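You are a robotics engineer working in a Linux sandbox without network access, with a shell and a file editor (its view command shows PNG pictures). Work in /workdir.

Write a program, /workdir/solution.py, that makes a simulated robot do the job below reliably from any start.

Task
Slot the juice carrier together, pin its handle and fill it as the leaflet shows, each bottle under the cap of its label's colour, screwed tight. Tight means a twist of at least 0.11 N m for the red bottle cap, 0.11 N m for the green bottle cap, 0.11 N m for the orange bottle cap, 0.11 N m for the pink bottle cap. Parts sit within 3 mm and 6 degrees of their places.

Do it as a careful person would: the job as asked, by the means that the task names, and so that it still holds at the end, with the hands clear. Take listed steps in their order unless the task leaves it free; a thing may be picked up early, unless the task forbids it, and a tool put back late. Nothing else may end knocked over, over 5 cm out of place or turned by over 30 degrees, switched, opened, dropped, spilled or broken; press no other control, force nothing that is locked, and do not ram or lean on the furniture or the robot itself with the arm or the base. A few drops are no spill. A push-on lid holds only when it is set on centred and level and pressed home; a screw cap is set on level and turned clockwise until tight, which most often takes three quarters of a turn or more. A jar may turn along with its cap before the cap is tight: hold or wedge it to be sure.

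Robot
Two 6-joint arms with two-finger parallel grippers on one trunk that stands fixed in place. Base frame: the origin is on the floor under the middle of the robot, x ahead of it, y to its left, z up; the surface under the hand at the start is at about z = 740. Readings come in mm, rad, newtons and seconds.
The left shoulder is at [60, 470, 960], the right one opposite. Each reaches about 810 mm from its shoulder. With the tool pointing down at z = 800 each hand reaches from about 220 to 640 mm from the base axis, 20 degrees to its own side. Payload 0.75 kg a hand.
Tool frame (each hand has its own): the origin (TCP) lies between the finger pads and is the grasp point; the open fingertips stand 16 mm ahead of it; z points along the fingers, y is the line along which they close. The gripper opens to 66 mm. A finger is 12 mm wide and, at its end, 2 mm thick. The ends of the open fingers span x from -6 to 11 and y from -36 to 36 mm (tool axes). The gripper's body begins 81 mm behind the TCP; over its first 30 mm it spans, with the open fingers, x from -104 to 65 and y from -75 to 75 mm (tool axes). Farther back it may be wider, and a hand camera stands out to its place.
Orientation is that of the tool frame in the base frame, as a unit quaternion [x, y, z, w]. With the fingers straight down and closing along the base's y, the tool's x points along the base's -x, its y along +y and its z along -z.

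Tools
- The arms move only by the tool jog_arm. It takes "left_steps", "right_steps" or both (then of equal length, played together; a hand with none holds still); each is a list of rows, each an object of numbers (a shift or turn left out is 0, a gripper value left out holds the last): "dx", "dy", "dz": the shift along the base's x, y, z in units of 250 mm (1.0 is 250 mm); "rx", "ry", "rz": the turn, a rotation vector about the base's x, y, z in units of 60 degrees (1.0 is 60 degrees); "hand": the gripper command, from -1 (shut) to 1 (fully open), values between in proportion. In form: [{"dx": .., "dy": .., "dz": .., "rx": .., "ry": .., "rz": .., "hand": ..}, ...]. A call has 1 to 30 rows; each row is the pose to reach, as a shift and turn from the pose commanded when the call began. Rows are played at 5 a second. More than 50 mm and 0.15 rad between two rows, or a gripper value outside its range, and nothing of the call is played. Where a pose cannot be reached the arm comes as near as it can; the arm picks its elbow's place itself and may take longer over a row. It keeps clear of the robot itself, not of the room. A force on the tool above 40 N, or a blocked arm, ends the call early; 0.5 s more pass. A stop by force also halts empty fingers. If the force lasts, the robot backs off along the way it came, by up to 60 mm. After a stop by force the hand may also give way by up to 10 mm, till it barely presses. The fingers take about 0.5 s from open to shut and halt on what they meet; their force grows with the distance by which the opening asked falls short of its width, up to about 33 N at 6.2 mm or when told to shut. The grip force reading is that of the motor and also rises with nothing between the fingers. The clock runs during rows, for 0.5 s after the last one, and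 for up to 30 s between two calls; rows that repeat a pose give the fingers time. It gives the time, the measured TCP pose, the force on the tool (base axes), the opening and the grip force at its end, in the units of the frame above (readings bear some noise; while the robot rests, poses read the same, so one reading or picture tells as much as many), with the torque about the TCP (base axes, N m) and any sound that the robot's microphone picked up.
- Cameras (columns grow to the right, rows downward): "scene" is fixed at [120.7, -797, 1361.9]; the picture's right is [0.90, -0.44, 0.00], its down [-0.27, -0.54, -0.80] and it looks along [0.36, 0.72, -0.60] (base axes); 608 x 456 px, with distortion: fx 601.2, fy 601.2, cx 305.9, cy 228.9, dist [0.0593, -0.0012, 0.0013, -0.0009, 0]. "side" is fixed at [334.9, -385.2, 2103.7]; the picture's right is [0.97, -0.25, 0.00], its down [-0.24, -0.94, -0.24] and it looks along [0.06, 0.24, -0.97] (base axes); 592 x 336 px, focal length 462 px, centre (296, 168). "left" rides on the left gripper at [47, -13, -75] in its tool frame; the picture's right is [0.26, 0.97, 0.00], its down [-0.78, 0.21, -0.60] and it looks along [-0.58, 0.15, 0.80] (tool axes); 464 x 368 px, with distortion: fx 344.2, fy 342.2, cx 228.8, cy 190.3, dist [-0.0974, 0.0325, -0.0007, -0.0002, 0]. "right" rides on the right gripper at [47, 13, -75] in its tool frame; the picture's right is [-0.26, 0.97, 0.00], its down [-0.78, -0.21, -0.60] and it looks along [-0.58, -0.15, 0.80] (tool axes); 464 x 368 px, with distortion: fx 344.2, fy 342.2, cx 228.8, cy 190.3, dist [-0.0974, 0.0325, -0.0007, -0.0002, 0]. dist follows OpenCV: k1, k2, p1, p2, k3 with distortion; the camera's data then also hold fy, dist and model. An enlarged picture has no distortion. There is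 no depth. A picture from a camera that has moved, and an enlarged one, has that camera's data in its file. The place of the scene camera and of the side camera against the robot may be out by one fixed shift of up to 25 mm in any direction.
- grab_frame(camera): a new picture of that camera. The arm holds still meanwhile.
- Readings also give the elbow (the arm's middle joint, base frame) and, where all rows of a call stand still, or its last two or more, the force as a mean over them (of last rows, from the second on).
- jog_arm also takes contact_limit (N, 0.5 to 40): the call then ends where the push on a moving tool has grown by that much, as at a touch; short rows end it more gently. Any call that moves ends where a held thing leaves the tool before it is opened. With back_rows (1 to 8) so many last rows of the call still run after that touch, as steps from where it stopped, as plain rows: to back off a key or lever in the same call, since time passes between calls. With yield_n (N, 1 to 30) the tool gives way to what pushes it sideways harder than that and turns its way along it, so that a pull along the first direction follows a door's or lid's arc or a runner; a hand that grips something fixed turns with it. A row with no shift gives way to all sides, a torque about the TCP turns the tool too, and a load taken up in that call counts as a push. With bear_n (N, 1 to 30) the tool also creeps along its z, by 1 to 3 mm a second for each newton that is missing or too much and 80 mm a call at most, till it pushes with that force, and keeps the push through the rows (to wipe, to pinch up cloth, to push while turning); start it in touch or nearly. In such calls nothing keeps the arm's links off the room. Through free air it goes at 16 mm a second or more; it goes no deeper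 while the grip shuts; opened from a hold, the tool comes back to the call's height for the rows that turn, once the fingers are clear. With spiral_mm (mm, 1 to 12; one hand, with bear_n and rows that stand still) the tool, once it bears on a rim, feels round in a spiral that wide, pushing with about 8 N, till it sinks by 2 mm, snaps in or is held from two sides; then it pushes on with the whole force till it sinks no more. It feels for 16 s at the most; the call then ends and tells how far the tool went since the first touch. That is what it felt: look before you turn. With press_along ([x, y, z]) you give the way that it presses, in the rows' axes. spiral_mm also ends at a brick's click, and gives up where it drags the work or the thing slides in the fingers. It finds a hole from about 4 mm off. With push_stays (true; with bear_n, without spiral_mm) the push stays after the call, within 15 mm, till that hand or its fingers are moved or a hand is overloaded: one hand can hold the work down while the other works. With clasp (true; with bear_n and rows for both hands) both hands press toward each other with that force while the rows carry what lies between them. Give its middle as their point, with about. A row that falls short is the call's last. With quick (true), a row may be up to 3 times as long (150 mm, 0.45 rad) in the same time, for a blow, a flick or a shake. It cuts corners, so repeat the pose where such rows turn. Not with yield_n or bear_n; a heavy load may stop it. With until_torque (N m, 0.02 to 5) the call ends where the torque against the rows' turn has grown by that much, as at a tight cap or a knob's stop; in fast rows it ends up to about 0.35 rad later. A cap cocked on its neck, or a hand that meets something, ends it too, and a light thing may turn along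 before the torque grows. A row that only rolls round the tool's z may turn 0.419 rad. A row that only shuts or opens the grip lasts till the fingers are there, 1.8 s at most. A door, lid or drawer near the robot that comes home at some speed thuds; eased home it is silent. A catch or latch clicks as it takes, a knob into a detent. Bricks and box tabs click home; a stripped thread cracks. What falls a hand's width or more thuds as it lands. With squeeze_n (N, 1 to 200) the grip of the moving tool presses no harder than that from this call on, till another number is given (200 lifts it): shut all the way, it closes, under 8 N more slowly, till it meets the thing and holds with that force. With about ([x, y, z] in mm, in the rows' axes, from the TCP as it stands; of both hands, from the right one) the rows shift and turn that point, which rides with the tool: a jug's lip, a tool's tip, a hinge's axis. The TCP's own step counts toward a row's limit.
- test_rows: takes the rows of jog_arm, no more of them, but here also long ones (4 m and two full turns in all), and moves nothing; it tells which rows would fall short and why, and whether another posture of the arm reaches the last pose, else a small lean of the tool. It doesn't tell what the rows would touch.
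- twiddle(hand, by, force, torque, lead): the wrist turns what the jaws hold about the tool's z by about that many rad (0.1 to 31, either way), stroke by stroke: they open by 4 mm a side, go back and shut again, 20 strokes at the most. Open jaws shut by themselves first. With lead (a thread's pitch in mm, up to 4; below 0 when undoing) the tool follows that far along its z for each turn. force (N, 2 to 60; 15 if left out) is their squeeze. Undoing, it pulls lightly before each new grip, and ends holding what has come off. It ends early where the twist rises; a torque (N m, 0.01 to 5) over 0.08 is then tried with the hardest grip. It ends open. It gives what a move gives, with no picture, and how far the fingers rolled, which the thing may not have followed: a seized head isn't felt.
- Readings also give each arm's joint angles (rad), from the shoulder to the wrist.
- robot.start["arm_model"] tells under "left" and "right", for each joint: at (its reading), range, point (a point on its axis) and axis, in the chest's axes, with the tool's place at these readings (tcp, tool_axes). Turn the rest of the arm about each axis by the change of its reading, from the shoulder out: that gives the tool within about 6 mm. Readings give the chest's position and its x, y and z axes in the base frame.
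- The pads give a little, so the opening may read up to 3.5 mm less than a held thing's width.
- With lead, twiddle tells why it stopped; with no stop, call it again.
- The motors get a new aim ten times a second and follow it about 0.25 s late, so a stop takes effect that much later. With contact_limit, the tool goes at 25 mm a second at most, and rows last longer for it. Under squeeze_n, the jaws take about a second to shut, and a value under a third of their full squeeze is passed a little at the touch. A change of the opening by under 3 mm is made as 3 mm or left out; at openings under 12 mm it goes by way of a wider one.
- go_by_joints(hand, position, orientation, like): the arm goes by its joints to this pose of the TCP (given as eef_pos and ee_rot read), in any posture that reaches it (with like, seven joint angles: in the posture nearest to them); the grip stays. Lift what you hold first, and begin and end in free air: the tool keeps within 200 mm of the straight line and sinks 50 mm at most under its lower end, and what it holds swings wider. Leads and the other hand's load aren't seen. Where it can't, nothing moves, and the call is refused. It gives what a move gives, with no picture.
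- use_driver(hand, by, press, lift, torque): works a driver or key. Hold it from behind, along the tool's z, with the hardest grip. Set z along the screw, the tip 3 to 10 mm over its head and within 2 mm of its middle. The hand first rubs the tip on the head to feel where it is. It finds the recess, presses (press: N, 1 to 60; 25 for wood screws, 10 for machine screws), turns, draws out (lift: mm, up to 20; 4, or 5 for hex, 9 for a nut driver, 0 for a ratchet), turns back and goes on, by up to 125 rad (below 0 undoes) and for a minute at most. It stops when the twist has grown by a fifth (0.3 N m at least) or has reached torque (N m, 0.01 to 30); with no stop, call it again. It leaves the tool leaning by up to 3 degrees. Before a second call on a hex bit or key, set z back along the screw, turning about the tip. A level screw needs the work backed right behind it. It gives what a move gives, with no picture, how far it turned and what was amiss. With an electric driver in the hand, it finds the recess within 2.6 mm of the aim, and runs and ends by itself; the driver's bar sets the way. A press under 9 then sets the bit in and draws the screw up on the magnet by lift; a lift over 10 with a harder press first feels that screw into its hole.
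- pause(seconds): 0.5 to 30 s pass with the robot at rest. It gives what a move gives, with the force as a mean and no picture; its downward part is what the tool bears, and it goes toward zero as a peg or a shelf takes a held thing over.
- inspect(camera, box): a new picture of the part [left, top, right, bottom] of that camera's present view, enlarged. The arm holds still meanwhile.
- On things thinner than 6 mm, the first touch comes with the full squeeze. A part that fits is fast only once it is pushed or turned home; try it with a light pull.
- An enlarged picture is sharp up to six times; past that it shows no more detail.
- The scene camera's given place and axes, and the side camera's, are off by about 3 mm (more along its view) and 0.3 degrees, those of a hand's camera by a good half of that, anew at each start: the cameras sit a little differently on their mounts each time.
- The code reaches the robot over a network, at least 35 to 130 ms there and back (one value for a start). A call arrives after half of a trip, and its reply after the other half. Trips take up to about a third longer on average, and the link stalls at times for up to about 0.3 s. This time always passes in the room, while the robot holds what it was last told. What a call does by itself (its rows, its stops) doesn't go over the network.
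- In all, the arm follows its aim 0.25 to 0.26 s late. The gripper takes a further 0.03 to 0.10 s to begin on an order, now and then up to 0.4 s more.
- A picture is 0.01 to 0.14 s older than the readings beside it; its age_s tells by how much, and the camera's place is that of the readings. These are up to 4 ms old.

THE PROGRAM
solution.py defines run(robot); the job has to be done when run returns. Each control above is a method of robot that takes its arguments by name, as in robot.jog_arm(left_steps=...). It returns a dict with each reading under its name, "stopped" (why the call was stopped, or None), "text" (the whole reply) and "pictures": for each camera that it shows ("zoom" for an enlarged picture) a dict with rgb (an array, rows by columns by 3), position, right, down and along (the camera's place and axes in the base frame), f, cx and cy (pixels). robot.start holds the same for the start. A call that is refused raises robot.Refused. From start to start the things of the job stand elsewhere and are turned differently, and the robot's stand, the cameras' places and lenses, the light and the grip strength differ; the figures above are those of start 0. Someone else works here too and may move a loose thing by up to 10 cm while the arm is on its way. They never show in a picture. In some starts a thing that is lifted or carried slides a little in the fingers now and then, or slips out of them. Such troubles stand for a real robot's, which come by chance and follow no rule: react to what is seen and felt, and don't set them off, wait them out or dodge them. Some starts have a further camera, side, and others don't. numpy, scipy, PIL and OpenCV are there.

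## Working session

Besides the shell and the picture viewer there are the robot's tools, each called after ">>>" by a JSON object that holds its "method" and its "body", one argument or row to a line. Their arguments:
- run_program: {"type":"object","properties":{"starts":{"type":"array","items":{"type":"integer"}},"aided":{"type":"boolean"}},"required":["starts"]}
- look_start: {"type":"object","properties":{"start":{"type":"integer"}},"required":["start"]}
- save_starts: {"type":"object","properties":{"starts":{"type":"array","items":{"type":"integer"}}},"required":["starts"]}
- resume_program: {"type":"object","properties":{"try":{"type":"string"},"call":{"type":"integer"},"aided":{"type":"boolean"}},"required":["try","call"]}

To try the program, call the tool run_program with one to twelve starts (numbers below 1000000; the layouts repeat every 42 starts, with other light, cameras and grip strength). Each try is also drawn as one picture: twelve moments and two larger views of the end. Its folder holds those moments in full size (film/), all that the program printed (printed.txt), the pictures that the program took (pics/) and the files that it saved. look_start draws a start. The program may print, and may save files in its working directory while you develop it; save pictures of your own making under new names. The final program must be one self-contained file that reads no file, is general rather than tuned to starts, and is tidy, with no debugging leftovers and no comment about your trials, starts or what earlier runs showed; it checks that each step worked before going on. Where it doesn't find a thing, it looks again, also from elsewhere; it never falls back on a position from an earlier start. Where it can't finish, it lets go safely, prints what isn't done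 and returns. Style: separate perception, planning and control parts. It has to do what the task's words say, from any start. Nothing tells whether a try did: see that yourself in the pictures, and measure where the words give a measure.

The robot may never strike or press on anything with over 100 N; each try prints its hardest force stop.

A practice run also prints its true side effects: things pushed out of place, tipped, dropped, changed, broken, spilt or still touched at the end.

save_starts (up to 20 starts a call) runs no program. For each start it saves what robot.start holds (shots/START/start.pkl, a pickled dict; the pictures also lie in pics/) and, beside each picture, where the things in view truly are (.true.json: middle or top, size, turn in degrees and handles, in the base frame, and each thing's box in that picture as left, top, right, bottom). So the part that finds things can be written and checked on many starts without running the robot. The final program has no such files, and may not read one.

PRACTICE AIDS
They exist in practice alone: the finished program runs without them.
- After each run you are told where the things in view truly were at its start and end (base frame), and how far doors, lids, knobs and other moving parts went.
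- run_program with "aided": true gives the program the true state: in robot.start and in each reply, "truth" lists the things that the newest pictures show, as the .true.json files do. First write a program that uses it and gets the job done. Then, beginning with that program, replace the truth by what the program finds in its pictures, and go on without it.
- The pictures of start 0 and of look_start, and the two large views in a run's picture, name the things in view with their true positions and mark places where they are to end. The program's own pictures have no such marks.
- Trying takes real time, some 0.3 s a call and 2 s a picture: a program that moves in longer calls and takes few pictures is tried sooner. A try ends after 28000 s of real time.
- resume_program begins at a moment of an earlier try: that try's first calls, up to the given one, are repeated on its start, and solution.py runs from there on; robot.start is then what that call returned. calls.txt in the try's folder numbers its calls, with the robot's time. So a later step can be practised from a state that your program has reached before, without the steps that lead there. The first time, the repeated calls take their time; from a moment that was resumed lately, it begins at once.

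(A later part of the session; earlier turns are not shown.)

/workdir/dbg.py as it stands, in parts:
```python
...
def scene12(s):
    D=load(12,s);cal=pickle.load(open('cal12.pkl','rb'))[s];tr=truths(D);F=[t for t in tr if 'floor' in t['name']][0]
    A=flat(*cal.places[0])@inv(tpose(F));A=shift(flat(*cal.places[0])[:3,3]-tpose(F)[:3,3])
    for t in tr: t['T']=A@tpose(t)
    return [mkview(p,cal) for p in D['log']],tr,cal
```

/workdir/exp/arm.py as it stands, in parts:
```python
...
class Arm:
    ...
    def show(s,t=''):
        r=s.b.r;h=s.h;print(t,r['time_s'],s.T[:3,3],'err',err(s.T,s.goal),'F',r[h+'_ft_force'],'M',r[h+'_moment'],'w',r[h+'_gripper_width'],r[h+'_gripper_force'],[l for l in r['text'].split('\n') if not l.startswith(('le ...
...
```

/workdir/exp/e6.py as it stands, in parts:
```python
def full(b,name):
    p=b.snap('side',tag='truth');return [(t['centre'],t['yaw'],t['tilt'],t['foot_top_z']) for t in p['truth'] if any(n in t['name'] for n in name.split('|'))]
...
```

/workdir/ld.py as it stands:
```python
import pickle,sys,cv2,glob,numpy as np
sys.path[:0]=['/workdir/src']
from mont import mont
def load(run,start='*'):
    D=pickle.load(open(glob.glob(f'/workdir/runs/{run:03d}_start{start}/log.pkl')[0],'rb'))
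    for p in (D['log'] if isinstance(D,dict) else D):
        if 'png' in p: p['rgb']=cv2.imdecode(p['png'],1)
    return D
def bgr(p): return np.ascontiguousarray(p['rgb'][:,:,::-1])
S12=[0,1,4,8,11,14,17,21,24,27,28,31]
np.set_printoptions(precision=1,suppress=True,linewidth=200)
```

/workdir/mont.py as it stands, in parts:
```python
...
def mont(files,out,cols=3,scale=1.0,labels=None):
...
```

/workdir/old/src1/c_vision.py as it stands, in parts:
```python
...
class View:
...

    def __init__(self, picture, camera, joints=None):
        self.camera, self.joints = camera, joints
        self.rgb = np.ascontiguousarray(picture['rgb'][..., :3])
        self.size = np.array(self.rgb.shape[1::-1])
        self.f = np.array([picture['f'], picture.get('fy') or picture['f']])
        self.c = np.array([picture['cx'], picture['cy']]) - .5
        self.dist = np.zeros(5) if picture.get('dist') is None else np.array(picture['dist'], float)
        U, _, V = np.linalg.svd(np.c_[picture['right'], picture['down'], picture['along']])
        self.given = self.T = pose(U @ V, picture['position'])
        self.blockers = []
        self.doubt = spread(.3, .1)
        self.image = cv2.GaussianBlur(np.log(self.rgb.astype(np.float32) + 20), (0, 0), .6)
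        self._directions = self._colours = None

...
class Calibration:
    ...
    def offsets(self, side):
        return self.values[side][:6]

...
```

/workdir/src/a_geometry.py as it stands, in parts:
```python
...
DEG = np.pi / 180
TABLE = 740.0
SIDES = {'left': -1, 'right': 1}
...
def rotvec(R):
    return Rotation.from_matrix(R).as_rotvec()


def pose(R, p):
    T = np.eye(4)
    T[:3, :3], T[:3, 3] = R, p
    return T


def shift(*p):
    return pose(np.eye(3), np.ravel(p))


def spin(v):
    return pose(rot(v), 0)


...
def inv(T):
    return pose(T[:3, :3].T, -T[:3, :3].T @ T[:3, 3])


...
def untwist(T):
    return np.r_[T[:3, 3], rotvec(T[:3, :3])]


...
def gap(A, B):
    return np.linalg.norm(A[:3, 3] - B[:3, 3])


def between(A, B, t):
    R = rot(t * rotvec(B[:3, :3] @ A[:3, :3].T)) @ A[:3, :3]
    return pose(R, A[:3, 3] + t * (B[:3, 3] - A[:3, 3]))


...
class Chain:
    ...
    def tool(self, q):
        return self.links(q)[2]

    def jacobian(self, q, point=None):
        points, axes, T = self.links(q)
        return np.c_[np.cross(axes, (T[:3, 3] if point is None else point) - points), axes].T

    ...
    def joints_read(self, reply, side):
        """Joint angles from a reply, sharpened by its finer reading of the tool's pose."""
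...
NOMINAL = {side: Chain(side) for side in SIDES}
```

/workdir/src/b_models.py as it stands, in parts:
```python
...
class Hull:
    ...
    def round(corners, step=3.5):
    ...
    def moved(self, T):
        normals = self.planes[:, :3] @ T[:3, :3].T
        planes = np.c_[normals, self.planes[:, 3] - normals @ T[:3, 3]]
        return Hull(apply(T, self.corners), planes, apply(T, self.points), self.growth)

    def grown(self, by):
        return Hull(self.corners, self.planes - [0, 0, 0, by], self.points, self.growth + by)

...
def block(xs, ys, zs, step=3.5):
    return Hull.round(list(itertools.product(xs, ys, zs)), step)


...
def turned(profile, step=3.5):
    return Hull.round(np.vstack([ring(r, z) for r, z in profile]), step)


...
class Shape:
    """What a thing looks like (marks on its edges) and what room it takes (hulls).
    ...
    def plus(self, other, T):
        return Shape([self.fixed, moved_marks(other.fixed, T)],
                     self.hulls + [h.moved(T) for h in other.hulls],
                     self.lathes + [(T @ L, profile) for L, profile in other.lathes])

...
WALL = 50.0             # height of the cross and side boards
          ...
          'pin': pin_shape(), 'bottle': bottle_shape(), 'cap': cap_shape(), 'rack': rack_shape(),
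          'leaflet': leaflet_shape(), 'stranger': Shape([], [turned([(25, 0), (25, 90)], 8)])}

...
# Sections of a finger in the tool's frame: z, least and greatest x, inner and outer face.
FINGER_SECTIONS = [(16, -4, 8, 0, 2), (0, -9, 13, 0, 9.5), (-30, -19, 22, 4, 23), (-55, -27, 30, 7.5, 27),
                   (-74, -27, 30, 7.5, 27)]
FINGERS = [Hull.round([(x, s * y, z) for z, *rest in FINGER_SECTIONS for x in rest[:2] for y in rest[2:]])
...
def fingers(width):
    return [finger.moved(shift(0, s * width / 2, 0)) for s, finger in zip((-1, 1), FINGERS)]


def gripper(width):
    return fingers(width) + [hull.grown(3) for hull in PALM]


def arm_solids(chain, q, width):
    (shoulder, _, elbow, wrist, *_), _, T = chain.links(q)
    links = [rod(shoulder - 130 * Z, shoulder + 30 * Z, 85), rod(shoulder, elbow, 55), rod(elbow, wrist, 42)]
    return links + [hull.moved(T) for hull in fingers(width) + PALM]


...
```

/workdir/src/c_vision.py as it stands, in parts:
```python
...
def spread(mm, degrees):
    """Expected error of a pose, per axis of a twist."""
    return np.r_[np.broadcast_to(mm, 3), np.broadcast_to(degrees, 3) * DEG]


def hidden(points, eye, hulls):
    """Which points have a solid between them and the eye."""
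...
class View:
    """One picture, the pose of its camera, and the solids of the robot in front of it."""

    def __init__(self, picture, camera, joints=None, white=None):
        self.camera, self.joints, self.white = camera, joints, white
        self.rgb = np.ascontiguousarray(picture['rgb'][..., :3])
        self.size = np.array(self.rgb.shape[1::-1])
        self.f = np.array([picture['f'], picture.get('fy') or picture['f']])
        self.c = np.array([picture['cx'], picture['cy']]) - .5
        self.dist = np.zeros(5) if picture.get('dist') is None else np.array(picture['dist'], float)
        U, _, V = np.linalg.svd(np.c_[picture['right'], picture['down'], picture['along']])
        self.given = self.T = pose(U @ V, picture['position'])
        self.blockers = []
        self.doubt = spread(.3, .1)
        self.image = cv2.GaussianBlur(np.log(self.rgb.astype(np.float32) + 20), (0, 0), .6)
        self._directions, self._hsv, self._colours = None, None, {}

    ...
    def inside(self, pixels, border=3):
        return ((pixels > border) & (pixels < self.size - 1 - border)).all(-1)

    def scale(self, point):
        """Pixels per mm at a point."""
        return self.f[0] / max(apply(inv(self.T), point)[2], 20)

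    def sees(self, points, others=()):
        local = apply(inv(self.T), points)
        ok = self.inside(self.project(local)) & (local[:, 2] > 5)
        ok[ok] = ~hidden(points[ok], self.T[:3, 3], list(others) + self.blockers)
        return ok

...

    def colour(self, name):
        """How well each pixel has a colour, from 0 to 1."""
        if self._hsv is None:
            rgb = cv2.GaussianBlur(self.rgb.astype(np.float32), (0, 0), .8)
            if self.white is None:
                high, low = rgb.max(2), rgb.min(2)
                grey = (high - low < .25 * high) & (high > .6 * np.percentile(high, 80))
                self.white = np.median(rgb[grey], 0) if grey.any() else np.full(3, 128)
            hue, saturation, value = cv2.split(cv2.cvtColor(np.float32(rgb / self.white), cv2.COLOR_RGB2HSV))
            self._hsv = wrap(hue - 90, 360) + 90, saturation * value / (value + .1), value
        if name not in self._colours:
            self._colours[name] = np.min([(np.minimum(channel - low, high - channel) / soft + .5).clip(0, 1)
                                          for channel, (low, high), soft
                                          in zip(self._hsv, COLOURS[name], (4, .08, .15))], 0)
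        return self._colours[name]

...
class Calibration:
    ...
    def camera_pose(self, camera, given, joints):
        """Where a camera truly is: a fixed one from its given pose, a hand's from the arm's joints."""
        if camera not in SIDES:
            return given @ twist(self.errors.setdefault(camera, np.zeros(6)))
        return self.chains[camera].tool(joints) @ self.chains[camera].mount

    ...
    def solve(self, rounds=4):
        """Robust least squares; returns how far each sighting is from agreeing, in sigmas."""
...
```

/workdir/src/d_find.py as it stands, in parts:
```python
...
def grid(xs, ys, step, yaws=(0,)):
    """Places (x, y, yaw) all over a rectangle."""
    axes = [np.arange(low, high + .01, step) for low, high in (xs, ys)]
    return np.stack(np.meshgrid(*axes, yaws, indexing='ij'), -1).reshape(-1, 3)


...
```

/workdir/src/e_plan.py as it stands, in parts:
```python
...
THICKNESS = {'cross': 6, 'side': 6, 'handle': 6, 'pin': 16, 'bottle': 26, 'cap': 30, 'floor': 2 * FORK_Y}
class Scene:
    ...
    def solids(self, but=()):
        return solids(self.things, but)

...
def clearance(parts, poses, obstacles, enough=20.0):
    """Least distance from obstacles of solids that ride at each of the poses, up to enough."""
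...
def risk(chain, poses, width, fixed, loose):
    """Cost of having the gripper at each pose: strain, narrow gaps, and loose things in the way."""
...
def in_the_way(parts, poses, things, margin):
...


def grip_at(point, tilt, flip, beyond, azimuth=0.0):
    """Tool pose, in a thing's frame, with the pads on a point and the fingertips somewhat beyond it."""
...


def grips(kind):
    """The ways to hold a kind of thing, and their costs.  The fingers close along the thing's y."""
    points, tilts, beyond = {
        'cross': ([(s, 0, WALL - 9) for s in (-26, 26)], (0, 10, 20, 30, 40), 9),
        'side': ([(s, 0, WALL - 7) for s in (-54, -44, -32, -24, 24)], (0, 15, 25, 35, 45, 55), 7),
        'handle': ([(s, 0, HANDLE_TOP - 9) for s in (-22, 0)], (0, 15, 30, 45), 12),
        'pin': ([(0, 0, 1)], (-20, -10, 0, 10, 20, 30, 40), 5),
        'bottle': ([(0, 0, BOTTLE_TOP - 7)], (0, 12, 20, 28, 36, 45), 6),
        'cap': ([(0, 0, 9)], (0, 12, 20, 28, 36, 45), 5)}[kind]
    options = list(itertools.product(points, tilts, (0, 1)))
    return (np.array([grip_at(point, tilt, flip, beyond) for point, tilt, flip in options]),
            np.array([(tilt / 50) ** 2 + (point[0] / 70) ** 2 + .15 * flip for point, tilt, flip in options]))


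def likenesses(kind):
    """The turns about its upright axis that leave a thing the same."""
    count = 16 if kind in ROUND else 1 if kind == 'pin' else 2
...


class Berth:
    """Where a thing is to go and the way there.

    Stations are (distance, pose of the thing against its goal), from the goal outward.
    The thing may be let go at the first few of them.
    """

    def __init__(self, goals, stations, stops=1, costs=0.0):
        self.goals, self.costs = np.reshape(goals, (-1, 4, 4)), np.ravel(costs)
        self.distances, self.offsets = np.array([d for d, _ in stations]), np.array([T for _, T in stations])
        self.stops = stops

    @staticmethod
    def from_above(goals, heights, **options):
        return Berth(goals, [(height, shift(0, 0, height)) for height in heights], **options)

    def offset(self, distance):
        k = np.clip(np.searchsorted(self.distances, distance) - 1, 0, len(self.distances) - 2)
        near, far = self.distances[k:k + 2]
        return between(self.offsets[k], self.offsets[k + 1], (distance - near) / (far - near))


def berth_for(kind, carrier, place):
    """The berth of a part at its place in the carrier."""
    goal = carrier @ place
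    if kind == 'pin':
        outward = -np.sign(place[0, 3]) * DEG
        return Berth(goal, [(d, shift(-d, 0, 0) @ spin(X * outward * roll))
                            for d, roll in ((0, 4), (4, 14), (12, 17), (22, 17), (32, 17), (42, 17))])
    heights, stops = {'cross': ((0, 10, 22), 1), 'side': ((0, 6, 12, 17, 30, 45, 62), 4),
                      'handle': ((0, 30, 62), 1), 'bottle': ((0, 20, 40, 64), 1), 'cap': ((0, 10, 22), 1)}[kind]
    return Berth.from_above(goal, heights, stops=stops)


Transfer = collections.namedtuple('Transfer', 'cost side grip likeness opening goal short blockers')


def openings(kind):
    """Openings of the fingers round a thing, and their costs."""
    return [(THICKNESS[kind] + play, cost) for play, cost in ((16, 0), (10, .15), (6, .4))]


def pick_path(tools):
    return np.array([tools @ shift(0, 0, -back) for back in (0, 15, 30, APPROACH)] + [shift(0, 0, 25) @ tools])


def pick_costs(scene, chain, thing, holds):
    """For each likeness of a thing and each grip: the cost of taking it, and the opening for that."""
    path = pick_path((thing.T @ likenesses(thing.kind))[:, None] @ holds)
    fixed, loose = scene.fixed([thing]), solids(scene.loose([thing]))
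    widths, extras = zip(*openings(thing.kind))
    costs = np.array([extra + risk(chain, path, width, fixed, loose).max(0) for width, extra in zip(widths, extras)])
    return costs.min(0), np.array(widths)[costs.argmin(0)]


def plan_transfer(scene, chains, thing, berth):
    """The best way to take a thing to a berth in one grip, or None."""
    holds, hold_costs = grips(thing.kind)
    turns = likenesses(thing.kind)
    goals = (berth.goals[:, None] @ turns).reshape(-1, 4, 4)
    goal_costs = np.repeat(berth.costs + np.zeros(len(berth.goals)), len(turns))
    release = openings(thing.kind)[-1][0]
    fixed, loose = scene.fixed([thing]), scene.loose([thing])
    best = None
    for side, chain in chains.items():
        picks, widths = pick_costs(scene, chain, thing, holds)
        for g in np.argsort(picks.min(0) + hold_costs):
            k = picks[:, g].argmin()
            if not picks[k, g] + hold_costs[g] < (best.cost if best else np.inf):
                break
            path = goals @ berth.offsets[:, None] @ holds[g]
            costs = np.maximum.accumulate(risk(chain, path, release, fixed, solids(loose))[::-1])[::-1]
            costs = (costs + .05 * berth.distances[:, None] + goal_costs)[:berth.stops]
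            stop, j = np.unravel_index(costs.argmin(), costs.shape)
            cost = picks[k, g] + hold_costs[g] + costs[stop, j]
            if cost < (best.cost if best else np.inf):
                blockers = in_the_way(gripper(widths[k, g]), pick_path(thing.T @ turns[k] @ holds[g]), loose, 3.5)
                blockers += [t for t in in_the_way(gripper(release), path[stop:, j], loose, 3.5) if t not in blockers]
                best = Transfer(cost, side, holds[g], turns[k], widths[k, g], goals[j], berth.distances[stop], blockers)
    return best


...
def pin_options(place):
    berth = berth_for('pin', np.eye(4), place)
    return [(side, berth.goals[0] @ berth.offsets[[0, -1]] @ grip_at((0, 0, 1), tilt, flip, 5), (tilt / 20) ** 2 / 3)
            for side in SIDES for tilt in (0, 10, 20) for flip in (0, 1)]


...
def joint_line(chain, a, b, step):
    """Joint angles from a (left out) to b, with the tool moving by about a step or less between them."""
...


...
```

View /workdir/v/a.png

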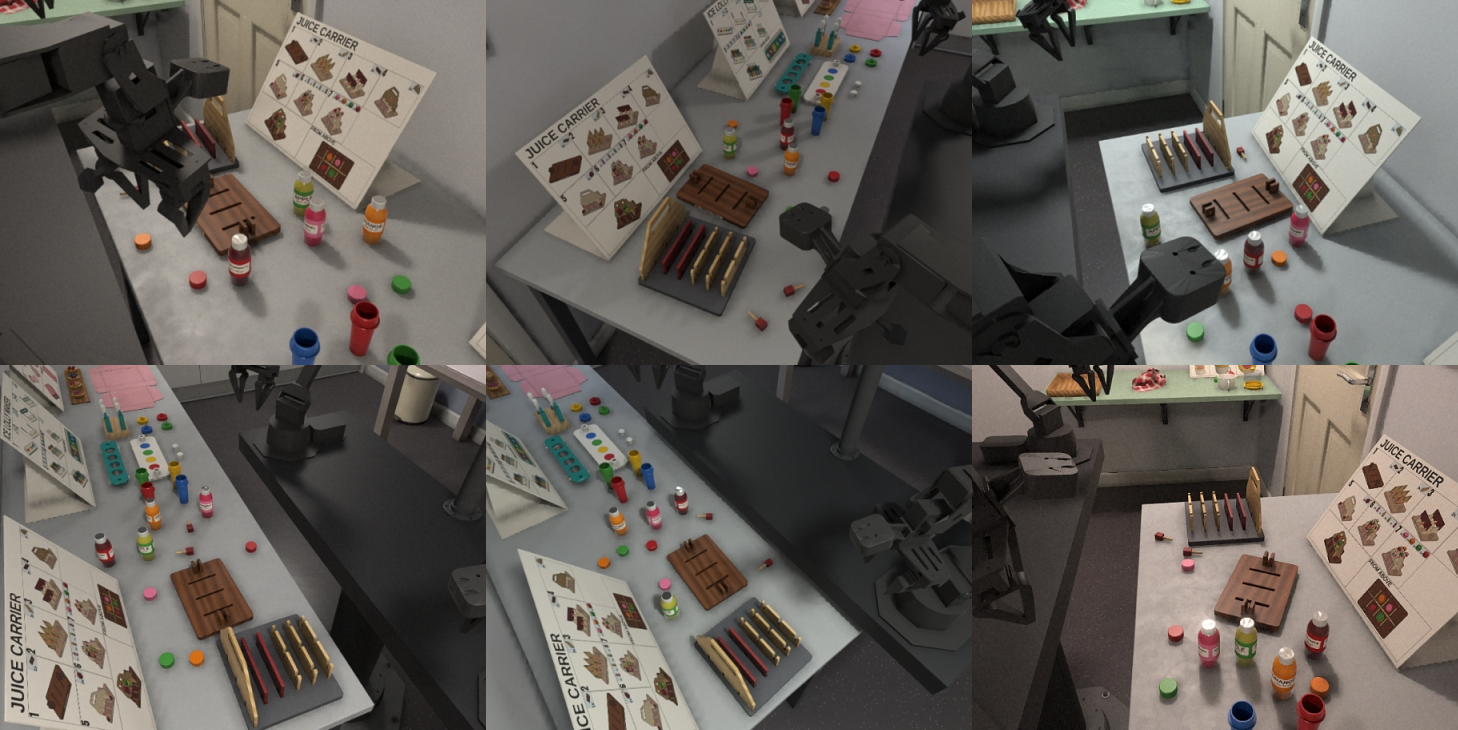

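```bash
cd /workdir; python - <<'EOF'
import re
s=open('src/e_plan.py').read()
s=s.replace("""'pin': ([(0, 0, 1)], (-20, -10, 0, 10, 20, 30, 40), 5),""","""'pin': ([(0, 0, 2.5)], (-20, -10, 0, 10, 20, 30, 40), 5),""")
s=s.replace("grip_at((0, 0, 1), tilt, flip, 5)","grip_at((0, 0, 2.5), tilt, flip, 5)")
s=s.replace("(tilt / 50) ** 2 + (point[0] / 70) ** 2","(tilt / 42) ** 2 + (point[0] / 70) ** 2")
s=s.replace("""            costs = np.maximum.accumulate(risk(chain, path, release, fixed, solids(loose))[::-1])[::-1]
            costs = (costs + .05 * berth.distances[:, None] + goal_costs)[:berth.stops]
""","""            held = risk(chain, path, THICKNESS[thing.kind], fixed, solids(loose))
            costs = np.maximum(np.maximum.accumulate(held[::-1])[::-1][:berth.stops],
                               risk(chain, pick_path(path[:berth.stops])[:3], release, fixed, solids(loose)).max(0))
            costs = costs + .05 * berth.distances[:berth.stops, None] + goal_costs
""")
s=s.replace("""for d, roll in ((0, 4), (4, 14), (12, 17), (22, 17), (32, 17), (42, 17))])""","""for d, roll in ((0, 4), (4, 9), (12, 17), (22, 17), (32, 17), (40, 17))], mouth=31)""")
s=s.replace("""    heights, stops = {'cross': ((0, 10, 22), 1), 'side': ((0, 6, 12, 17, 30, 45, 62), 4),
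                      'handle': ((0, 30, 62), 1), 'bottle': ((0, 20, 40, 64), 1), 'cap': ((0, 10, 22), 1)}[kind]
    return Berth.from_above(goal, heights, stops=stops)
""","""    mouth = 8 if kind in ('cross', 'cap') else WALL
    heights = {'side': (0, 6, 12, 17, 30, 45)}.get(kind, (0, mouth / 2, mouth)) + (mouth + 13,)
    return Berth.from_above(goal, heights, stops=4 if kind == 'side' else 1, mouth=mouth)
""")
s=s.replace("""    The thing may be let go at the first few of them.
""","""    The thing may be let go at the first few of them.  Nearer than the mouth, it may touch.
""")
s=s.replace("def __init__(self, goals, stations, stops=1, costs=0.0):","def __init__(self, goals, stations, stops=1, mouth=0.0, costs=0.0):")
s=s.replace("        self.stops = stops\n","        self.stops, self.mouth = stops, mouth\n")
s=s.replace("""                best = Transfer(cost, side, holds[g], turns[k], widths[k, g], goals[j], berth.distances[stop], blockers)""",
"""                best = Transfer(cost, side, holds[g], turns[k], widths[k, g], berth.goals[j // len(turns)],
                                turns[j % len(turns)], berth.distances[stop], blockers)""")
s=s.replace("'cost side grip likeness opening goal short blockers'","'cost side grip likeness opening goal turn short blockers'")
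s=s.replace("""    goals = (berth.goals[:, None] @ turns).reshape(-1, 4, 4)
    goal_costs""","""    stations = (berth.goals[:, None] @ berth.offsets[:, None, None] @ turns).reshape(len(berth.offsets), -1, 4, 4)
    goal_costs""")
s=s.replace("path = goals @ berth.offsets[:, None] @ holds[g]","path = stations @ holds[g]")
s+='''

def plan_rest(chain, eyes):
    """Joint angles of the folded arm that least hide the table from the fixed cameras."""
    points = np.c_[grid((250, 600), (-350, 300), 50)[:, :2], np.full(8 * 14, TABLE + 20)]
    postures = [np.array([waist, -.75, 2.26, 0, 1.41, 0]) for waist in (.4, 0, .8, -.5, 1.2, -1)]
    covered = [sum(hidden(points, eye, arm_solids(chain, q, 66)).sum() for eye in eyes) + 2 * k
               for k, q in enumerate(postures)]
    return postures[np.argmin(covered)]
'''
open('src/e_plan.py','w').write(s)
s=open('src/b_models.py').read()
s=s.replace("(-30, -19, 22, 4, 23), (-55, -27, 30, 7.5, 27),\n                   (-74, -27, 30, 7.5, 27)]","(-30, -19.5, 23, 4, 23), (-48, -27, 30, 6.5, 27.5),\n                   (-74, -27, 30, 7.5, 27.5)]")
s=s.replace("""'stranger': Shape([], [turned([(25, 0), (25, 90)], 8)])}""","""'stranger': Shape([], [turned([(25, 0), (25, 90)], 8)]),
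          'stand': Shape([], [block((-100, 160), (-600, 600), (-50, 110), 25)])}""")
open('src/b_models.py','w').write(s)
EOF
cat > src/f_control.py <<'EOF'
from e_plan import *
# ======================================================================== control


class Trouble(Exception):
    """A step did not work out."""


class Link:
    """The robot and its latest readings."""

    def __init__(self, robot):
        self.robot, self.readings = robot, robot.start

    def call(self, name, **arguments):
        self.readings = getattr(self.robot, name)(**arguments)
        return self.readings

    def picture(self, camera, box=None):
        if box is None:
            return self.robot.grab_frame(camera=camera)['pictures'][camera]
        return self.robot.inspect(camera=camera, box=box)['pictures']['zoom']


class Arm:
    """Moves one arm.  Each joint's command leads its target by what sag and friction take away."""

    SAG = np.array([0, 2.6, 2.2, 11, 8, 0]) * 1e-3              # rad per N m of weight
    PLAY = np.array([1.5, 0, 0, 2.5, 3, 3]) * 1e-3              # rad lost to friction
    PLAY_GAIN = np.array([0, 1.8, 1.7, 2, 2, 0]) * 1e-3         # and more of it per N m of weight
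    SOFTNESS = np.array([4, 5.8, 5.8, 24, 13, 40]) * 1e-3       # rad per N m of load
    FINEST = np.array([.6, .7, .8, 1.5, 1.5, 3]) * 1e-3         # smaller moves are left out

    def __init__(self, link, side, calibration):
        self.link, self.side, self.calibration = link, side, calibration
        self.learnt, self.heading, self.bias = np.zeros((2, 6)), np.zeros(6), np.zeros(6)
        self.target = self.aim = self.rest = self.q
        self.sent = NOMINAL[side].tool(self.aim)
        self.in_step = False                # whether the robot's own aim is known exactly
        self.held, self.in_hand = None, None

    @property
    def chain(self):
        return self.calibration.chains[self.side]

    @property
    def q(self):
        return NOMINAL[self.side].joints_read(self.link.readings, self.side)

    @property
    def T(self):
        return self.chain.tool(self.q)

    @property
    def width(self):
        return self.link.readings[self.side + '_gripper_width']

    def lead(self, q):
        weight = self.chain.weight(q)
        learnt = self.learnt.mean(0) + self.heading * (self.learnt[1] - self.learnt[0]) / 2
        return self.bias - self.SAG * weight + self.heading * (self.PLAY + self.PLAY_GAIN * np.abs(weight)) + learnt

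    def jump(self, q):
        """Goes through free air by the robot's own planning, after which its aim is known."""
        self.heading, self.bias = np.zeros(6), np.zeros(6)
        self.target, self.aim = q, q + self.lead(q)
        T = NOMINAL[self.side].tool(self.aim)
        self.link.call('go_by_joints', hand=self.side, position=T[:3, 3].tolist(),
                       orientation=Rotation.from_matrix(T[:3, :3]).as_quat().tolist(), like=np.insert(q, 2, 0).tolist())
        self.sent, self.in_step = T, True

    def send(self, poses, opening=None, **options):
        """Plays commanded poses; returns why the robot stopped, if it did."""
        path = []
        for A, B in zip([self.sent] + poses, poses):
            count = int(max(gap(A, B) / 48, np.linalg.norm(untwist(inv(A) @ B)[3:]) / .145)) + 1
            path += [between(A, B, (k + 1) / count) for k in range(count)]
        hand = {} if opening is None else {'hand': float(np.clip(opening / 33 - 1, -1, 1))}
        for first in range(0, len(path), 30):
            rows = [np.r_[(T[:3, 3] - self.sent[:3, 3]) / 250, rotvec(T[:3, :3] @ self.sent[:3, :3].T) / (60 * DEG)]
                    for T in path[first:first + 30]]
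            rows = [dict(zip(('dx', 'dy', 'dz', 'rx', 'ry', 'rz'), row.tolist()), **hand) for row in rows]
            reply = self.link.call('jog_arm', **{self.side + '_steps': rows}, **options)
            self.sent = path[first + len(rows) - 1]
            if reply['stopped']:
                self.target = self.aim = self.q
                self.sent, self.in_step = NOMINAL[self.side].tool(self.aim), False
                self.heading, self.bias = np.zeros(6), .85 * self.SAG * self.chain.weight(self.aim)
                return reply['stopped']
        return None

    def follow(self, joints, free=True, push=None, **options):
        """Goes through joint angles.  In free air the arm learns from where it ends; in touch it may push."""
        if not np.isfinite(joints).all():
            raise Trouble('a pose is out of reach')
        start = at = self.q if free else self.target
        poses = []
        for q in joints:
            moves = np.abs(q - at) > self.FINEST
            at, self.heading = np.where(moves, q, at), np.where(moves, np.sign(q - at), self.heading)
            self.aim = np.where(moves, q + self.lead(q), self.aim)
            load = 0 if push is None else self.chain.jacobian(q)[:3].T @ push / 1000
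            poses.append(NOMINAL[self.side].tool(self.aim + self.SOFTNESS * load))
        self.target = at
        stopped = self.send(poses, **options)
        if free and not stopped:
            q = self.q
            miss = self.aim - q - self.lead(q)
            share = np.where((q - start) * self.heading > .0015, .7, miss * self.heading > 0)
            self.learnt[(self.heading > 0).astype(int), np.arange(6)] += share * miss
            self.learnt = self.learnt.clip(-.02, .02)
        return stopped

    def travel(self, corners, step):
        """Goes along straight lines in joint space and slows down towards the end."""
        line = [self.q]
        for q in corners:
            line += list(joint_line(self.chain, line[-1], q, step))
        ending = [line[-1] + share * (line[-2] - line[-1]) for share in (.45, .15, 0, 0)]
        return self.follow(line[1:-1] + ending)

    def glide(self, T, step=10.0, free=True, **options):
        """Goes along a straight line to a tool pose."""
        start = self.T if free else self.chain.tool(self.target)
        count = int(max(gap(start, T), 200 * np.linalg.norm(untwist(inv(start) @ T)[3:])) / step) + 1
        poses = np.array([between(start, T, min(k / count, 1)) for k in range(1, count + 2)])
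        return self.follow(self.chain.solve(poses), free, **options)

    def settle(self, T, tolerance=.7, tries=3):
        for _ in range(tries):
            if gap(self.T, T) < tolerance and np.linalg.norm(untwist(inv(T) @ self.T)[3:]) < .5 * DEG:
                break
            self.glide(T)

    def grip(self, opening, squeeze=200):
        return self.send([self.sent] * 3, opening, squeeze_n=squeeze)


class Eyes:
    """Takes pictures and works out where their cameras were and what of the robot they show."""

    def __init__(self, link, arms, calibration):
        self.link, self.arms, self.calibration = link, arms, calibration
        self.wide = {camera: View(picture, camera) for camera, picture in link.readings['pictures'].items()
                     if camera in ('scene', 'side')}
        self.fixed = list(self.wide)

    def posture(self):
        return {side: (arm.q, arm.width) for side, arm in self.arms.items()}

    def place(self, view):
        view.T = self.calibration.camera_pose(view.camera, view.given, view.joints)
        view.doubt = spread(0, 0) if view.camera in SIDES else spread(1.2, .05)
        view.blockers = []
        for side, (q, width) in view.posture.items():
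            chain = self.calibration.chains[side]
            if side == view.camera:
                view.blockers += [finger.moved(chain.tool(q)).grown(1) for finger in fingers(width)]
            else:
                view.blockers += [hull.grown(1.5) for hull in arm_solids(chain, q, width)]
        return view

    def snap(self, camera, box=None):
        view = View(self.link.picture(camera, box), camera, self.arms[camera].q if camera in SIDES else None)
        view.posture = self.posture()
        if camera in self.fixed:
            if box is None:
                self.wide[camera] = view
            view.white = self.wide[camera].balance()
        return self.place(view)

    def overview(self):
        return [self.snap(camera) for camera in self.fixed]

    def close_ups(self, points, others=(), margin=12.0):
        """Enlarged pictures of points, from each fixed camera that sees a fair part of them."""
        views = []
        for camera, wide in self.wide.items():
            wide.posture = self.posture()
            if self.place(wide).sees(points, others).mean() > .15:
                pixels = wide.pixels(points)
                low, high = pixels.min(0), pixels.max(0)
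                half = (high - low) / 2 + margin * wide.scale(points.mean(0))
                half = wide.size * np.clip((half / wide.size).max(), 1 / 12, .5)
                middle = np.clip((low + high) / 2, half, wide.size - half)
                views.append(self.snap(camera, [int(v) for v in np.r_[middle - half, middle + half]]))
        return views
EOF
python - <<'EOF'
s=open('/workdir/src/c_vision.py').read()
old=s[s.index("    def colour(self, name):"):s.index("            self._hsv = wrap")]
new='''    def balance(self):
        """The colour of the grey table in this picture."""
        if self.white is None:
            high, low = self.rgb.max(2), self.rgb.min(2)
            grey = (high - low < .25 * high) & (high > .6 * np.percentile(high, 80))
            self.white = np.median(self.rgb[grey], 0) if grey.any() else np.full(3, 128)
        return self.white

    def colour(self, name):
        """How well each pixel has a colour, from 0 to 1."""
        if self._hsv is None:
            rgb = cv2.GaussianBlur(self.rgb.astype(np.float32), (0, 0), .8) / self.balance()
            hue, saturation, value = cv2.split(cv2.cvtColor(np.float32(rgb), cv2.COLOR_RGB2HSV))
'''
s=s.replace(old,new)
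s=s.replace("""    def __init__(self, picture, camera, joints=None, white=None):
        self.camera, self.joints, self.white = camera, joints, white
""","""    def __init__(self, picture, camera, joints=None):
        self.camera, self.joints, self.white, self.posture = camera, joints, None, {}
""")
open('/workdir/src/c_vision.py','w').write(s)
EOF
python t5.py 0 1 4 8 2>&1 | cut -c1-220
```

```text
0 from [ 425.4 -112.7] -86 sites 216 [36, 28, 28, 40, 28, 20, 12, 12] 0.7s to [ 358.7 -100. ] -101 5.6 r0.7/t0n11[] 1.5s
    l1.2/t10s-26o22-0.0 r2.1/t30s-26o16-0.0 r2.4/t40s-25o22-0.0 l2.7/t35s-25o22-6.0 l6.5/t55s-55o12-17.0 l1.3/t30s-20o22-0.0 NONE NONE 2.6s
    r1.2/t20s-1o42-0.0 r0.6/t12s-0o42-0.0 r0.5/t12s-0o42-0.0 r0.7/t20s-1o42-0.0 r1.6/t20s-1o46-0.0 r3.1/t22w35 r1.5/t12s-1o46-0.0 r2.8/t22w35 r1.5/t12s-1o46-0.0 r2.4/t28w45 r1.5/t12s-1o46-0.0 r2.7/t22w35 4.5s
1 from [560.6  22.8] 175 sites 142 [20, 20, 20, 20, 14, 20, 12, 12] 0.4s to [374.1  28. ] 175 8.2 l3.0/t20n22[pink bottle, green cap] 1.0s
    park pink bottle r1.7/t12s-0o42-0 [ 307.1 -266. ]
    park green cap r2.1/t12s-1o46-0 [ 461.1 -560. ]
    l0.9/t10s-26o22-0.0 l0.7/t0s-26o22-0.0 l0.6/t0s-26o22-0.0 l2.6/t35s-25o22-6.0 l6.5/t55s-55o12-17.0 l1.1/t15s-21o22-0.0 NONE NONE 2.5s
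    r0.7/t12s-0o42-0.0 r0.6/t12s-0o42-0.0 NONE NONE r2.2/t20s-1o46-0.0 r2.5/t28w45 r1.8/t12s-1o46-0.0 r2.8/t22w35 l3.0/t36s-2o46-0.0 l2.4/t28w45 NONE l2.7/t22w35 4.1s
4 from [536.9  85.3] -172 sites 347 [20, 20, 20, 20, 20, 20, 12, 12] 0.5s to [395.  92.] -172 7.1 l1.9/t20n17[green bottle] 1.2s
    park green bottle r1.8/t12s-0o42-0 [ 452. -532.]
    l0.7/t0s-26o22-0.0 l0.6/t0s-26o22-0.0 l0.5/t0s-26o22-0.0 l2.5/t35s-25o22-6.0 l6.3/t55s-55o12-17.0 l0.5/t15s1o22-0.0 NONE NONE 2.3s
    then [379.  44.] 173 4.5 l0.6/t0n7[]
    r0.7/t20s-1o42-0.0 r1.9/t36s-1o42-0.0 l2.1/t36s-1o42-0.0 NONE r2.0/t20s-1o46-0.0 r2.5/t28w50 r1.7/t20s-1o46-0.0 r2.7/t22w40 NONE l2.4/t28w45 NONE l2.7/t22w35 4.5s
8 from [477.8 -44.4] -86 sites 57 [28, 24, 20, 26, 14, 20, 12, 12] 0.5s to [387.9 -20. ] 4 9.2 r1.8/t20n17[] 1.0s
    l0.9/t0s-26o22-0.0 l1.0/t10s-26o22-0.0 l1.1/t20s-26o22-0.0 l3.4/t35s-25o22-6.0 l6.4/t55s-55o12-17.0 l1.1/t30s2o22-0.0 NONE NONE 1.9s
    NONE NONE r1.3/t28s-1o42-0.0 r0.7/t20s-1o42-0.0 l1.9/t20s-1o46-0.0 l2.5/t28w45 NONE l2.8/t22w40 r1.4/t12s-1o46-0.0 r2.5/t28w50 NONE r2.7/t22w35 3.4s
```

```bash
cd /workdir; python - <<'EOF'
s=open('src/e_plan.py').read()
s=s.replace("outward = -np.sign(place[0, 3]) * DEG","outward = np.sign(place[0, 3]) * DEG")
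s=s.replace("for s in (-54, -44, -32, -24, 24)], (0, 15, 25, 35, 45, 55), 7)","for s in (-32, -25, -18)], (0, 15, 25, 30, 35, 40), 7)")
old=s[s.index("def openings(kind):"):s.index("def pick_path")]
s=s.replace(old,'''def approaches(kind):
    """Openings of the fingers round a thing, sideways leans that keep them off its neighbour, and their costs."""
    plain = [(THICKNESS[kind] + play, 0.0, cost) for play, cost in ((16, 0), (10, .15), (6, .4))]
    return plain + [(12, lean * DEG, .7) for lean in (-6, 6) if kind == 'side']


def leaning(angle):
    """A lean about the upper edge of a side board."""
    return shift(0, 0, WALL - 10) @ spin(X * angle) @ shift(0, 0, 10 - WALL)


''')
old=s[s.index("def pick_costs"):s.index("def plan_transfer")]
s=s.replace(old,'''def pick_costs(scene, chain, thing, holds):
    """For each likeness of a thing and each grip: the cost of taking it, and the approach for that."""
    frames = (thing.T @ likenesses(thing.kind))[:, None]
    fixed, loose = scene.fixed([thing]), solids(scene.loose([thing]))
    costs = np.array([extra + risk(chain, pick_path(frames @ leaning(lean) @ holds), width, fixed, loose).max(0)
                      for width, lean, extra in approaches(thing.kind)])
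    return costs.min(0), costs.argmin(0)


''')
s=s.replace("release = openings(thing.kind)[-1][0]","release = THICKNESS[thing.kind] + 6")
s=s.replace("picks, widths = pick_costs(scene, chain, thing, holds)","picks, ways = pick_costs(scene, chain, thing, holds)")
s=s.replace("""                blockers = in_the_way(gripper(widths[k, g]),""","""                opening, lean, _ = approaches(thing.kind)[ways[k, g]]
                blockers = in_the_way(gripper(opening),""")
s=s.replace("turns[k], widths[k, g], berth.goals","turns[k], opening, lean, berth.goals")
s=s.replace("likeness opening goal turn","likeness opening lean goal turn")
open('src/e_plan.py','w').write(s)
EOF
python t5.py 0 1 4 8 11 2>&1 | cut -c1-220
```

```text
0 from [ 425.4 -112.7] -86 sites 188 [36, 28, 28, 40, 20, 20, 12, 12] 0.7s to [ 342.7 -100. ] -86 6.3 r0.7/t0n11[] 1.5s
    l1.2/t10s-26o22-0.0 r2.2/t30s-26o16-0.0 r2.5/t40s-25o22-0.0 l2.9/t30s-32o22-12.0 l4.0/t30s-32o12-12.0 l1.1/t30s2o22-0.0 NONE NONE 2.5s
    r1.3/t12s-0o42-0.0 r0.7/t12s-0o42-0.0 r0.5/t12s-0o42-0.0 r0.7/t20s-1o42-0.0 r1.8/t20s-1o46-0.0 r3.3/t16w30 r1.5/t12s-1o46-0.0 r3.0/t22w35 r1.5/t12s-1o46-0.0 r2.4/t28w45 r1.5/t12s-1o46-0.0 r2.8/t22w35 4.4s
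1 from [560.6  22.8] 175 sites 121 [20, 20, 20, 20, 20, 20, 12, 12] 0.4s to [374.1  28. ] 175 8.8 l3.0/t20n22[pink bottle, green cap] 1.1s
    park pink bottle r1.7/t12s-0o42-0 [ 307.1 -266. ]
    park green cap r2.1/t12s-1o46-0 [ 461.1 -560. ]
    l0.9/t10s-26o22-0.0 l0.7/t0s-26o22-0.0 l0.6/t0s-26o22-0.0 l2.6/t30s-32o22-12.0 l3.8/t30s-32o12-12.0 l1.1/t15s-21o22-0.0 NONE NONE 2.5s
    r0.7/t12s-0o42-0.0 r0.6/t12s-0o42-0.0 NONE NONE r2.2/t20s-1o46-0.0 r2.5/t28w45 r1.8/t12s-1o46-0.0 r2.8/t22w35 l3.0/t36s-2o46-0.0 l2.4/t28w45 NONE l2.7/t22w35 4.1s
4 from [536.9  85.3] -172 sites 334 [20, 20, 20, 20, 20, 20, 12, 12] 0.5s to [395.  92.] -172 7.2 l1.9/t20n17[green bottle] 1.1s
    park green bottle r1.8/t12s-0o42-0 [ 452. -532.]
    l0.7/t0s-26o22-0.0 l0.6/t0s-26o22-0.0 l0.5/t0s-26o22-0.0 l2.4/t30s-32o22-12.0 l3.6/t30s-32o12-12.0 l0.5/t15s1o22-0.0 NONE NONE 2.1s
    then [379.  44.] 173 4.5 l0.6/t0n7[]
    r0.7/t20s-1o42-0.0 r1.9/t36s-1o42-0.0 l2.1/t36s-1o42-0.0 NONE r2.0/t20s-1o46-0.0 r2.5/t28w50 r1.7/t20s-1o46-0.0 r2.7/t22w40 NONE l2.4/t28w45 NONE l2.7/t22w35 4.4s
8 from [477.8 -44.4] -86 sites 49 [28, 24, 20, 20, 20, 20, 12, 12] 0.5s to [355.9 -52. ] 94 10.0 r4.2/t0n42[red cap, pin] 1.0s
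    park red cap r1.8/t0s-0o46-0 [ 320.9 -266. ]
    park pin r2.7/t0s-0o32-0 [ 320.9 -560. ]
    r2.7/t30s-26o16-0.0 l1.5/t10s-26o22-0.0 l0.7/t0s-26o22-0.0 l2.6/t30s-32o22-12.0 l3.9/t30s-32o12-12.0 l0.7/t15s-21o22-0.0 NONE NONE 2.5s
    then [ 403.9 -164. ] 49 4.4 r0.8/t0n14[]
    r0.5/t12s-0o42-0.0 r0.5/t12s-0o42-0.0 r1.3/t28s-1o42-0.0 r0.7/t12s-0o42-0.0 l3.4/t36s-2o46-0.0 r2.4/t28w50 r2.4/t28s-1o46-0.0 r2.7/t22w40 r2.1/t12s-1o40-0.0 r2.4/t28w45 NONE r2.8/t22w40 4.2s
11 from [370.3  48.8] -92 sites 938 [20, 20, 20, 20, 20, 20, 12, 12] 0.6s to [370.3  48.8] -92 5.5 l8.3/t0n1[] 1.4s
    l0.7/t0s-26o22-0.0 l0.7/t0s26o22-0.0 l0.8/t10s-26o22-0.0 l2.6/t30s-32o22-12.0 l3.7/t30s-32o12-12.0 l0.4/t15s1o22-0.0 NONE NONE 2.3s
    then [298. -84.] -107 4.1 r1.9/t15n16[red bottle]
    r0.6/t12s-0o42-0.0 r0.5/t12s-0o42-0.0 r0.5/t12s-0o42-0.0 l1.2/t28s-1o42-0.0 r1.9/t20s-1o46-0.0 r2.6/t28w45 r2.2/t20s-1o46-0.0 r2.7/t22w40 r1.5/t12s-1o46-0.0 r2.4/t28w45 r1.5/t12s-1o46-0.0 r2.7/t22w35 4.9s
```

```bash
cd /workdir; cat > t7.py <<'EOF'
from t5 import *
sh=SHAPES['floor']
for k,p in zip(['cross']*3+['side']*2+['handle'],CROSS_PLACES+SIDE_PLACES+[HANDLE_PLACE]): sh=sh.plus(SHAPES[k],p)
be=berth_for('pin',np.eye(4),PIN_PLACES[1])
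for tilt in (-20,0,20,40):
  for w in (16,22):
    P=be.goals[0]@be.offsets@grip_at((0,0,2.5),tilt,0,5)
    print(tilt,w,[clearance([part],P,sh.hulls).round(1).tolist() for part in gripper(w)[:3]])
print([ (i,clearance(gripper(16),(be.goals[0]@be.offsets@grip_at((0,0,2.5),0,0,5)),[h]).min().round(1)) for i,h in enumerate(sh.hulls)])
EOF
python t7.py
```

```text
-20 16 [[-2.6, -1.7, 1.7, 5.2, 8.2, 8.2], [-3.8, -4.1, -3.0, -2.8, -2.5, 1.2], [-4.2, -4.9, -5.9, -5.3, -4.6, -5.8]]
-20 22 [[0.0, 0.9, 3.7, 7.0, 7.3, 7.3], [-2.8, -2.9, -3.0, -2.8, -2.5, 1.2], [-4.2, -4.9, -5.9, -5.3, -4.6, -5.8]]
0 16 [[-2.0, 0.1, 5.6, 9.9, 9.9, 9.9], [-3.4, -2.9, -0.6, 5.3, 5.9, 5.9], [-3.9, -4.8, -5.3, -1.6, 8.4, 16.4]]
0 22 [[0.2, 2.0, 6.6, 9.0, 9.0, 9.0], [-3.0, -2.9, -0.6, 3.2, 3.2, 3.2], [-3.9, -4.8, -5.3, -1.6, 8.4, 16.4]]
20 16 [[0.7, 4.7, 8.2, 8.2, 8.2, 8.2], [-4.3, -2.4, 3.2, 4.6, 6.0, 6.9], [7.7, 11.7, 20.0, 20.0, 20.0, 20.0]]
20 22 [[0.7, 4.7, 7.3, 7.3, 7.3, 7.3], [-4.3, -5.2, 0.5, 1.9, 3.3, 4.4], [7.7, 11.7, 20.0, 20.0, 20.0, 20.0]]
40 16 [[0.2, 4.2, 7.3, 7.3, 7.3, 7.3], [-8.8, -5.0, 2.1, 4.6, 7.0, 7.8], [20.0, 20.0, 20.0, 20.0, 20.0, 20.0]]
40 22 [[0.2, 4.2, 6.4, 6.4, 6.4, 6.4], [-5.1, -7.8, -0.6, 2.0, 4.5, 5.8], [20.0, 20.0, 20.0, 20.0, 20.0, 20.0]]
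[(0, np.float64(9.9)), (1, np.float64(20.0)), (2, np.float64(20.0)), (3, np.float64(-3.4)), (4, np.float64(8.5)), (5, np.float64(20.0)), (6, np.float64(20.0)), (7, np.float64(20.0)), (8, np.float64(20.0)), (9, np.float64(3.6)), (10, np.float64(17.7)), (11, np.float64(5.3)), (12, np.float64(20.0)), (13, np.float64(-5.3))]
```

```bash
cd /workdir; cat > t7.py <<'EOF'
from t5 import *
sh=SHAPES['floor']
for k,p in zip(['cross']*3+['side']*2+['handle'],CROSS_PLACES+SIDE_PLACES+[HANDLE_PLACE]): sh=sh.plus(SHAPES[k],p)
G=PIN_PLACES[1];print('rolls 0 3 6 9 12 15 18 21')
for tilt in (4,8,12,16):
  for off in (-2,-4):
    out=[]
    for d,w in ((0,16),(0,20),(4,16),(8,16),(16,16),(34,16)):
        P=np.array([G@shift(-d,0,0)@spin(X*r*DEG)@grip_at((off,0,3),tilt,0,4.5) for r in range(0,22,3)])
        out.append(f'd{d}w{w}:'+','.join('%.0f'%c for c in clearance(gripper(w),P,sh.hulls)))
    print(tilt,off,*out)
EOF
python t7.py; ls runs/01[01]_start11/pics | head -5; cat > t8.py <<'EOF'
from dbg import *
best=[]
for s in S12:
    V,tr,cal=scene12(s)
    for t in tr:
        if 'pin' in t['name']:
            P=t['T'][:3,3]+[0,0,8]
            for v in V:
                if v.sees(P[None])[0] and v.inside(v.pixels(P),40): best.append((v.scale(P),v,P))
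best.sort(key=lambda b:-b[0]);ims=[]
for sc,v,P in best[:6]:
    u=v.pixels(P).astype(int);ims.append(cv2.resize(np.ascontiguousarray(v.rgb[u[1]-40:u[1]+40,u[0]-40:u[0]+40,::-1]),None,fx=4,fy=4,interpolation=cv2.INTER_CUBIC))
mont(ims,'v/a.png',3,1)
EOF
python t8.py
```

```text
rolls 0 3 6 9 12 15 18 21
4 -2 d0w16:-6,-6,-6,-6,-7,-6,-6,-4 d0w20:-6,-6,-6,-6,-7,-6,-6,-4 d4w16:-5,-5,-5,-5,-7,-5,-5,-3 d8w16:-6,-6,-6,-6,-6,-5,-5,-3 d16w16:-6,-4,-2,0,2,0,0,0 d34w16:-6,-3,-1,1,3,5,7,9
4 -4 d0w16:-5,-5,-4,-4,-7,-4,-4,-4 d0w20:-5,-5,-4,-4,-7,-4,-4,-4 d4w16:-5,-5,-5,-5,-7,-5,-5,-3 d8w16:-4,-3,-6,-6,-6,-6,-6,-3 d16w16:-6,-4,-2,0,3,4,2,2 d34w16:-5,-3,-1,1,3,5,7,9
8 -2 d0w16:-6,-6,-6,-5,-7,-4,-4,-2 d0w20:-6,-6,-6,-5,-7,-4,-4,-2 d4w16:-5,-5,-5,-5,-5,-5,-5,-2 d8w16:-5,-4,-2,-0,-1,-1,-1,-1 d16w16:-6,-4,-2,-0,2,4,5,7 d34w16:-5,-3,-1,1,3,5,7,9
8 -4 d0w16:-6,-6,-6,-6,-6,-6,-5,-2 d0w20:-6,-6,-6,-6,-6,-6,-5,-2 d4w16:-3,-2,-2,-3,-3,-3,-3,-2 d8w16:-6,-4,-2,-0,2,3,1,1 d16w16:-6,-4,-2,0,2,4,6,8 d34w16:-5,-3,-1,1,3,5,7,9
12 -2 d0w16:-0,-3,-3,-3,-3,-3,-3,-0 d0w20:-1,-3,-3,-3,-3,-3,-3,-0 d4w16:-4,-3,-3,-1,1,3,1,1 d8w16:-7,-5,-3,-1,1,3,5,7 d16w16:-7,-5,-2,-0,2,4,5,7 d34w16:-5,-3,-1,1,3,5,7,9
12 -4 d0w16:-2,-1,-1,0,1,-1,-1,-0 d0w20:-2,-1,-1,-0,1,2,-1,-0 d4w16:-5,-5,-3,-1,1,3,5,3 d8w16:-7,-5,-3,-1,1,3,5,7 d16w16:-7,-4,-2,-0,2,4,6,7 d34w16:-5,-3,-1,1,3,5,7,9
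16 -2 d0w16:-3,-3,-2,-1,0,2,2,2 d0w20:-3,-3,-2,-1,-0,1,2,2 d4w16:-7,-6,-3,-1,1,2,4,6 d8w16:-7,-5,-4,-2,0,2,4,6 d16w16:-7,-5,-3,-1,1,3,5,7 d34w16:-5,-3,-1,1,3,5,7,9
16 -4 d0w16:-5,-4,-4,-2,0,2,4,4 d0w20:-5,-4,-4,-3,-1,1,3,4 d4w16:-7,-5,-3,-1,0,2,4,6 d8w16:-7,-6,-3,-1,1,3,4,6 d16w16:-7,-5,-3,-0,2,4,6,7 d34w16:-5,-3,-1,2,4,6,8,9
runs/010_start11/pics:
000_left.json
000_left.png
000_right.json
000_right.png
```

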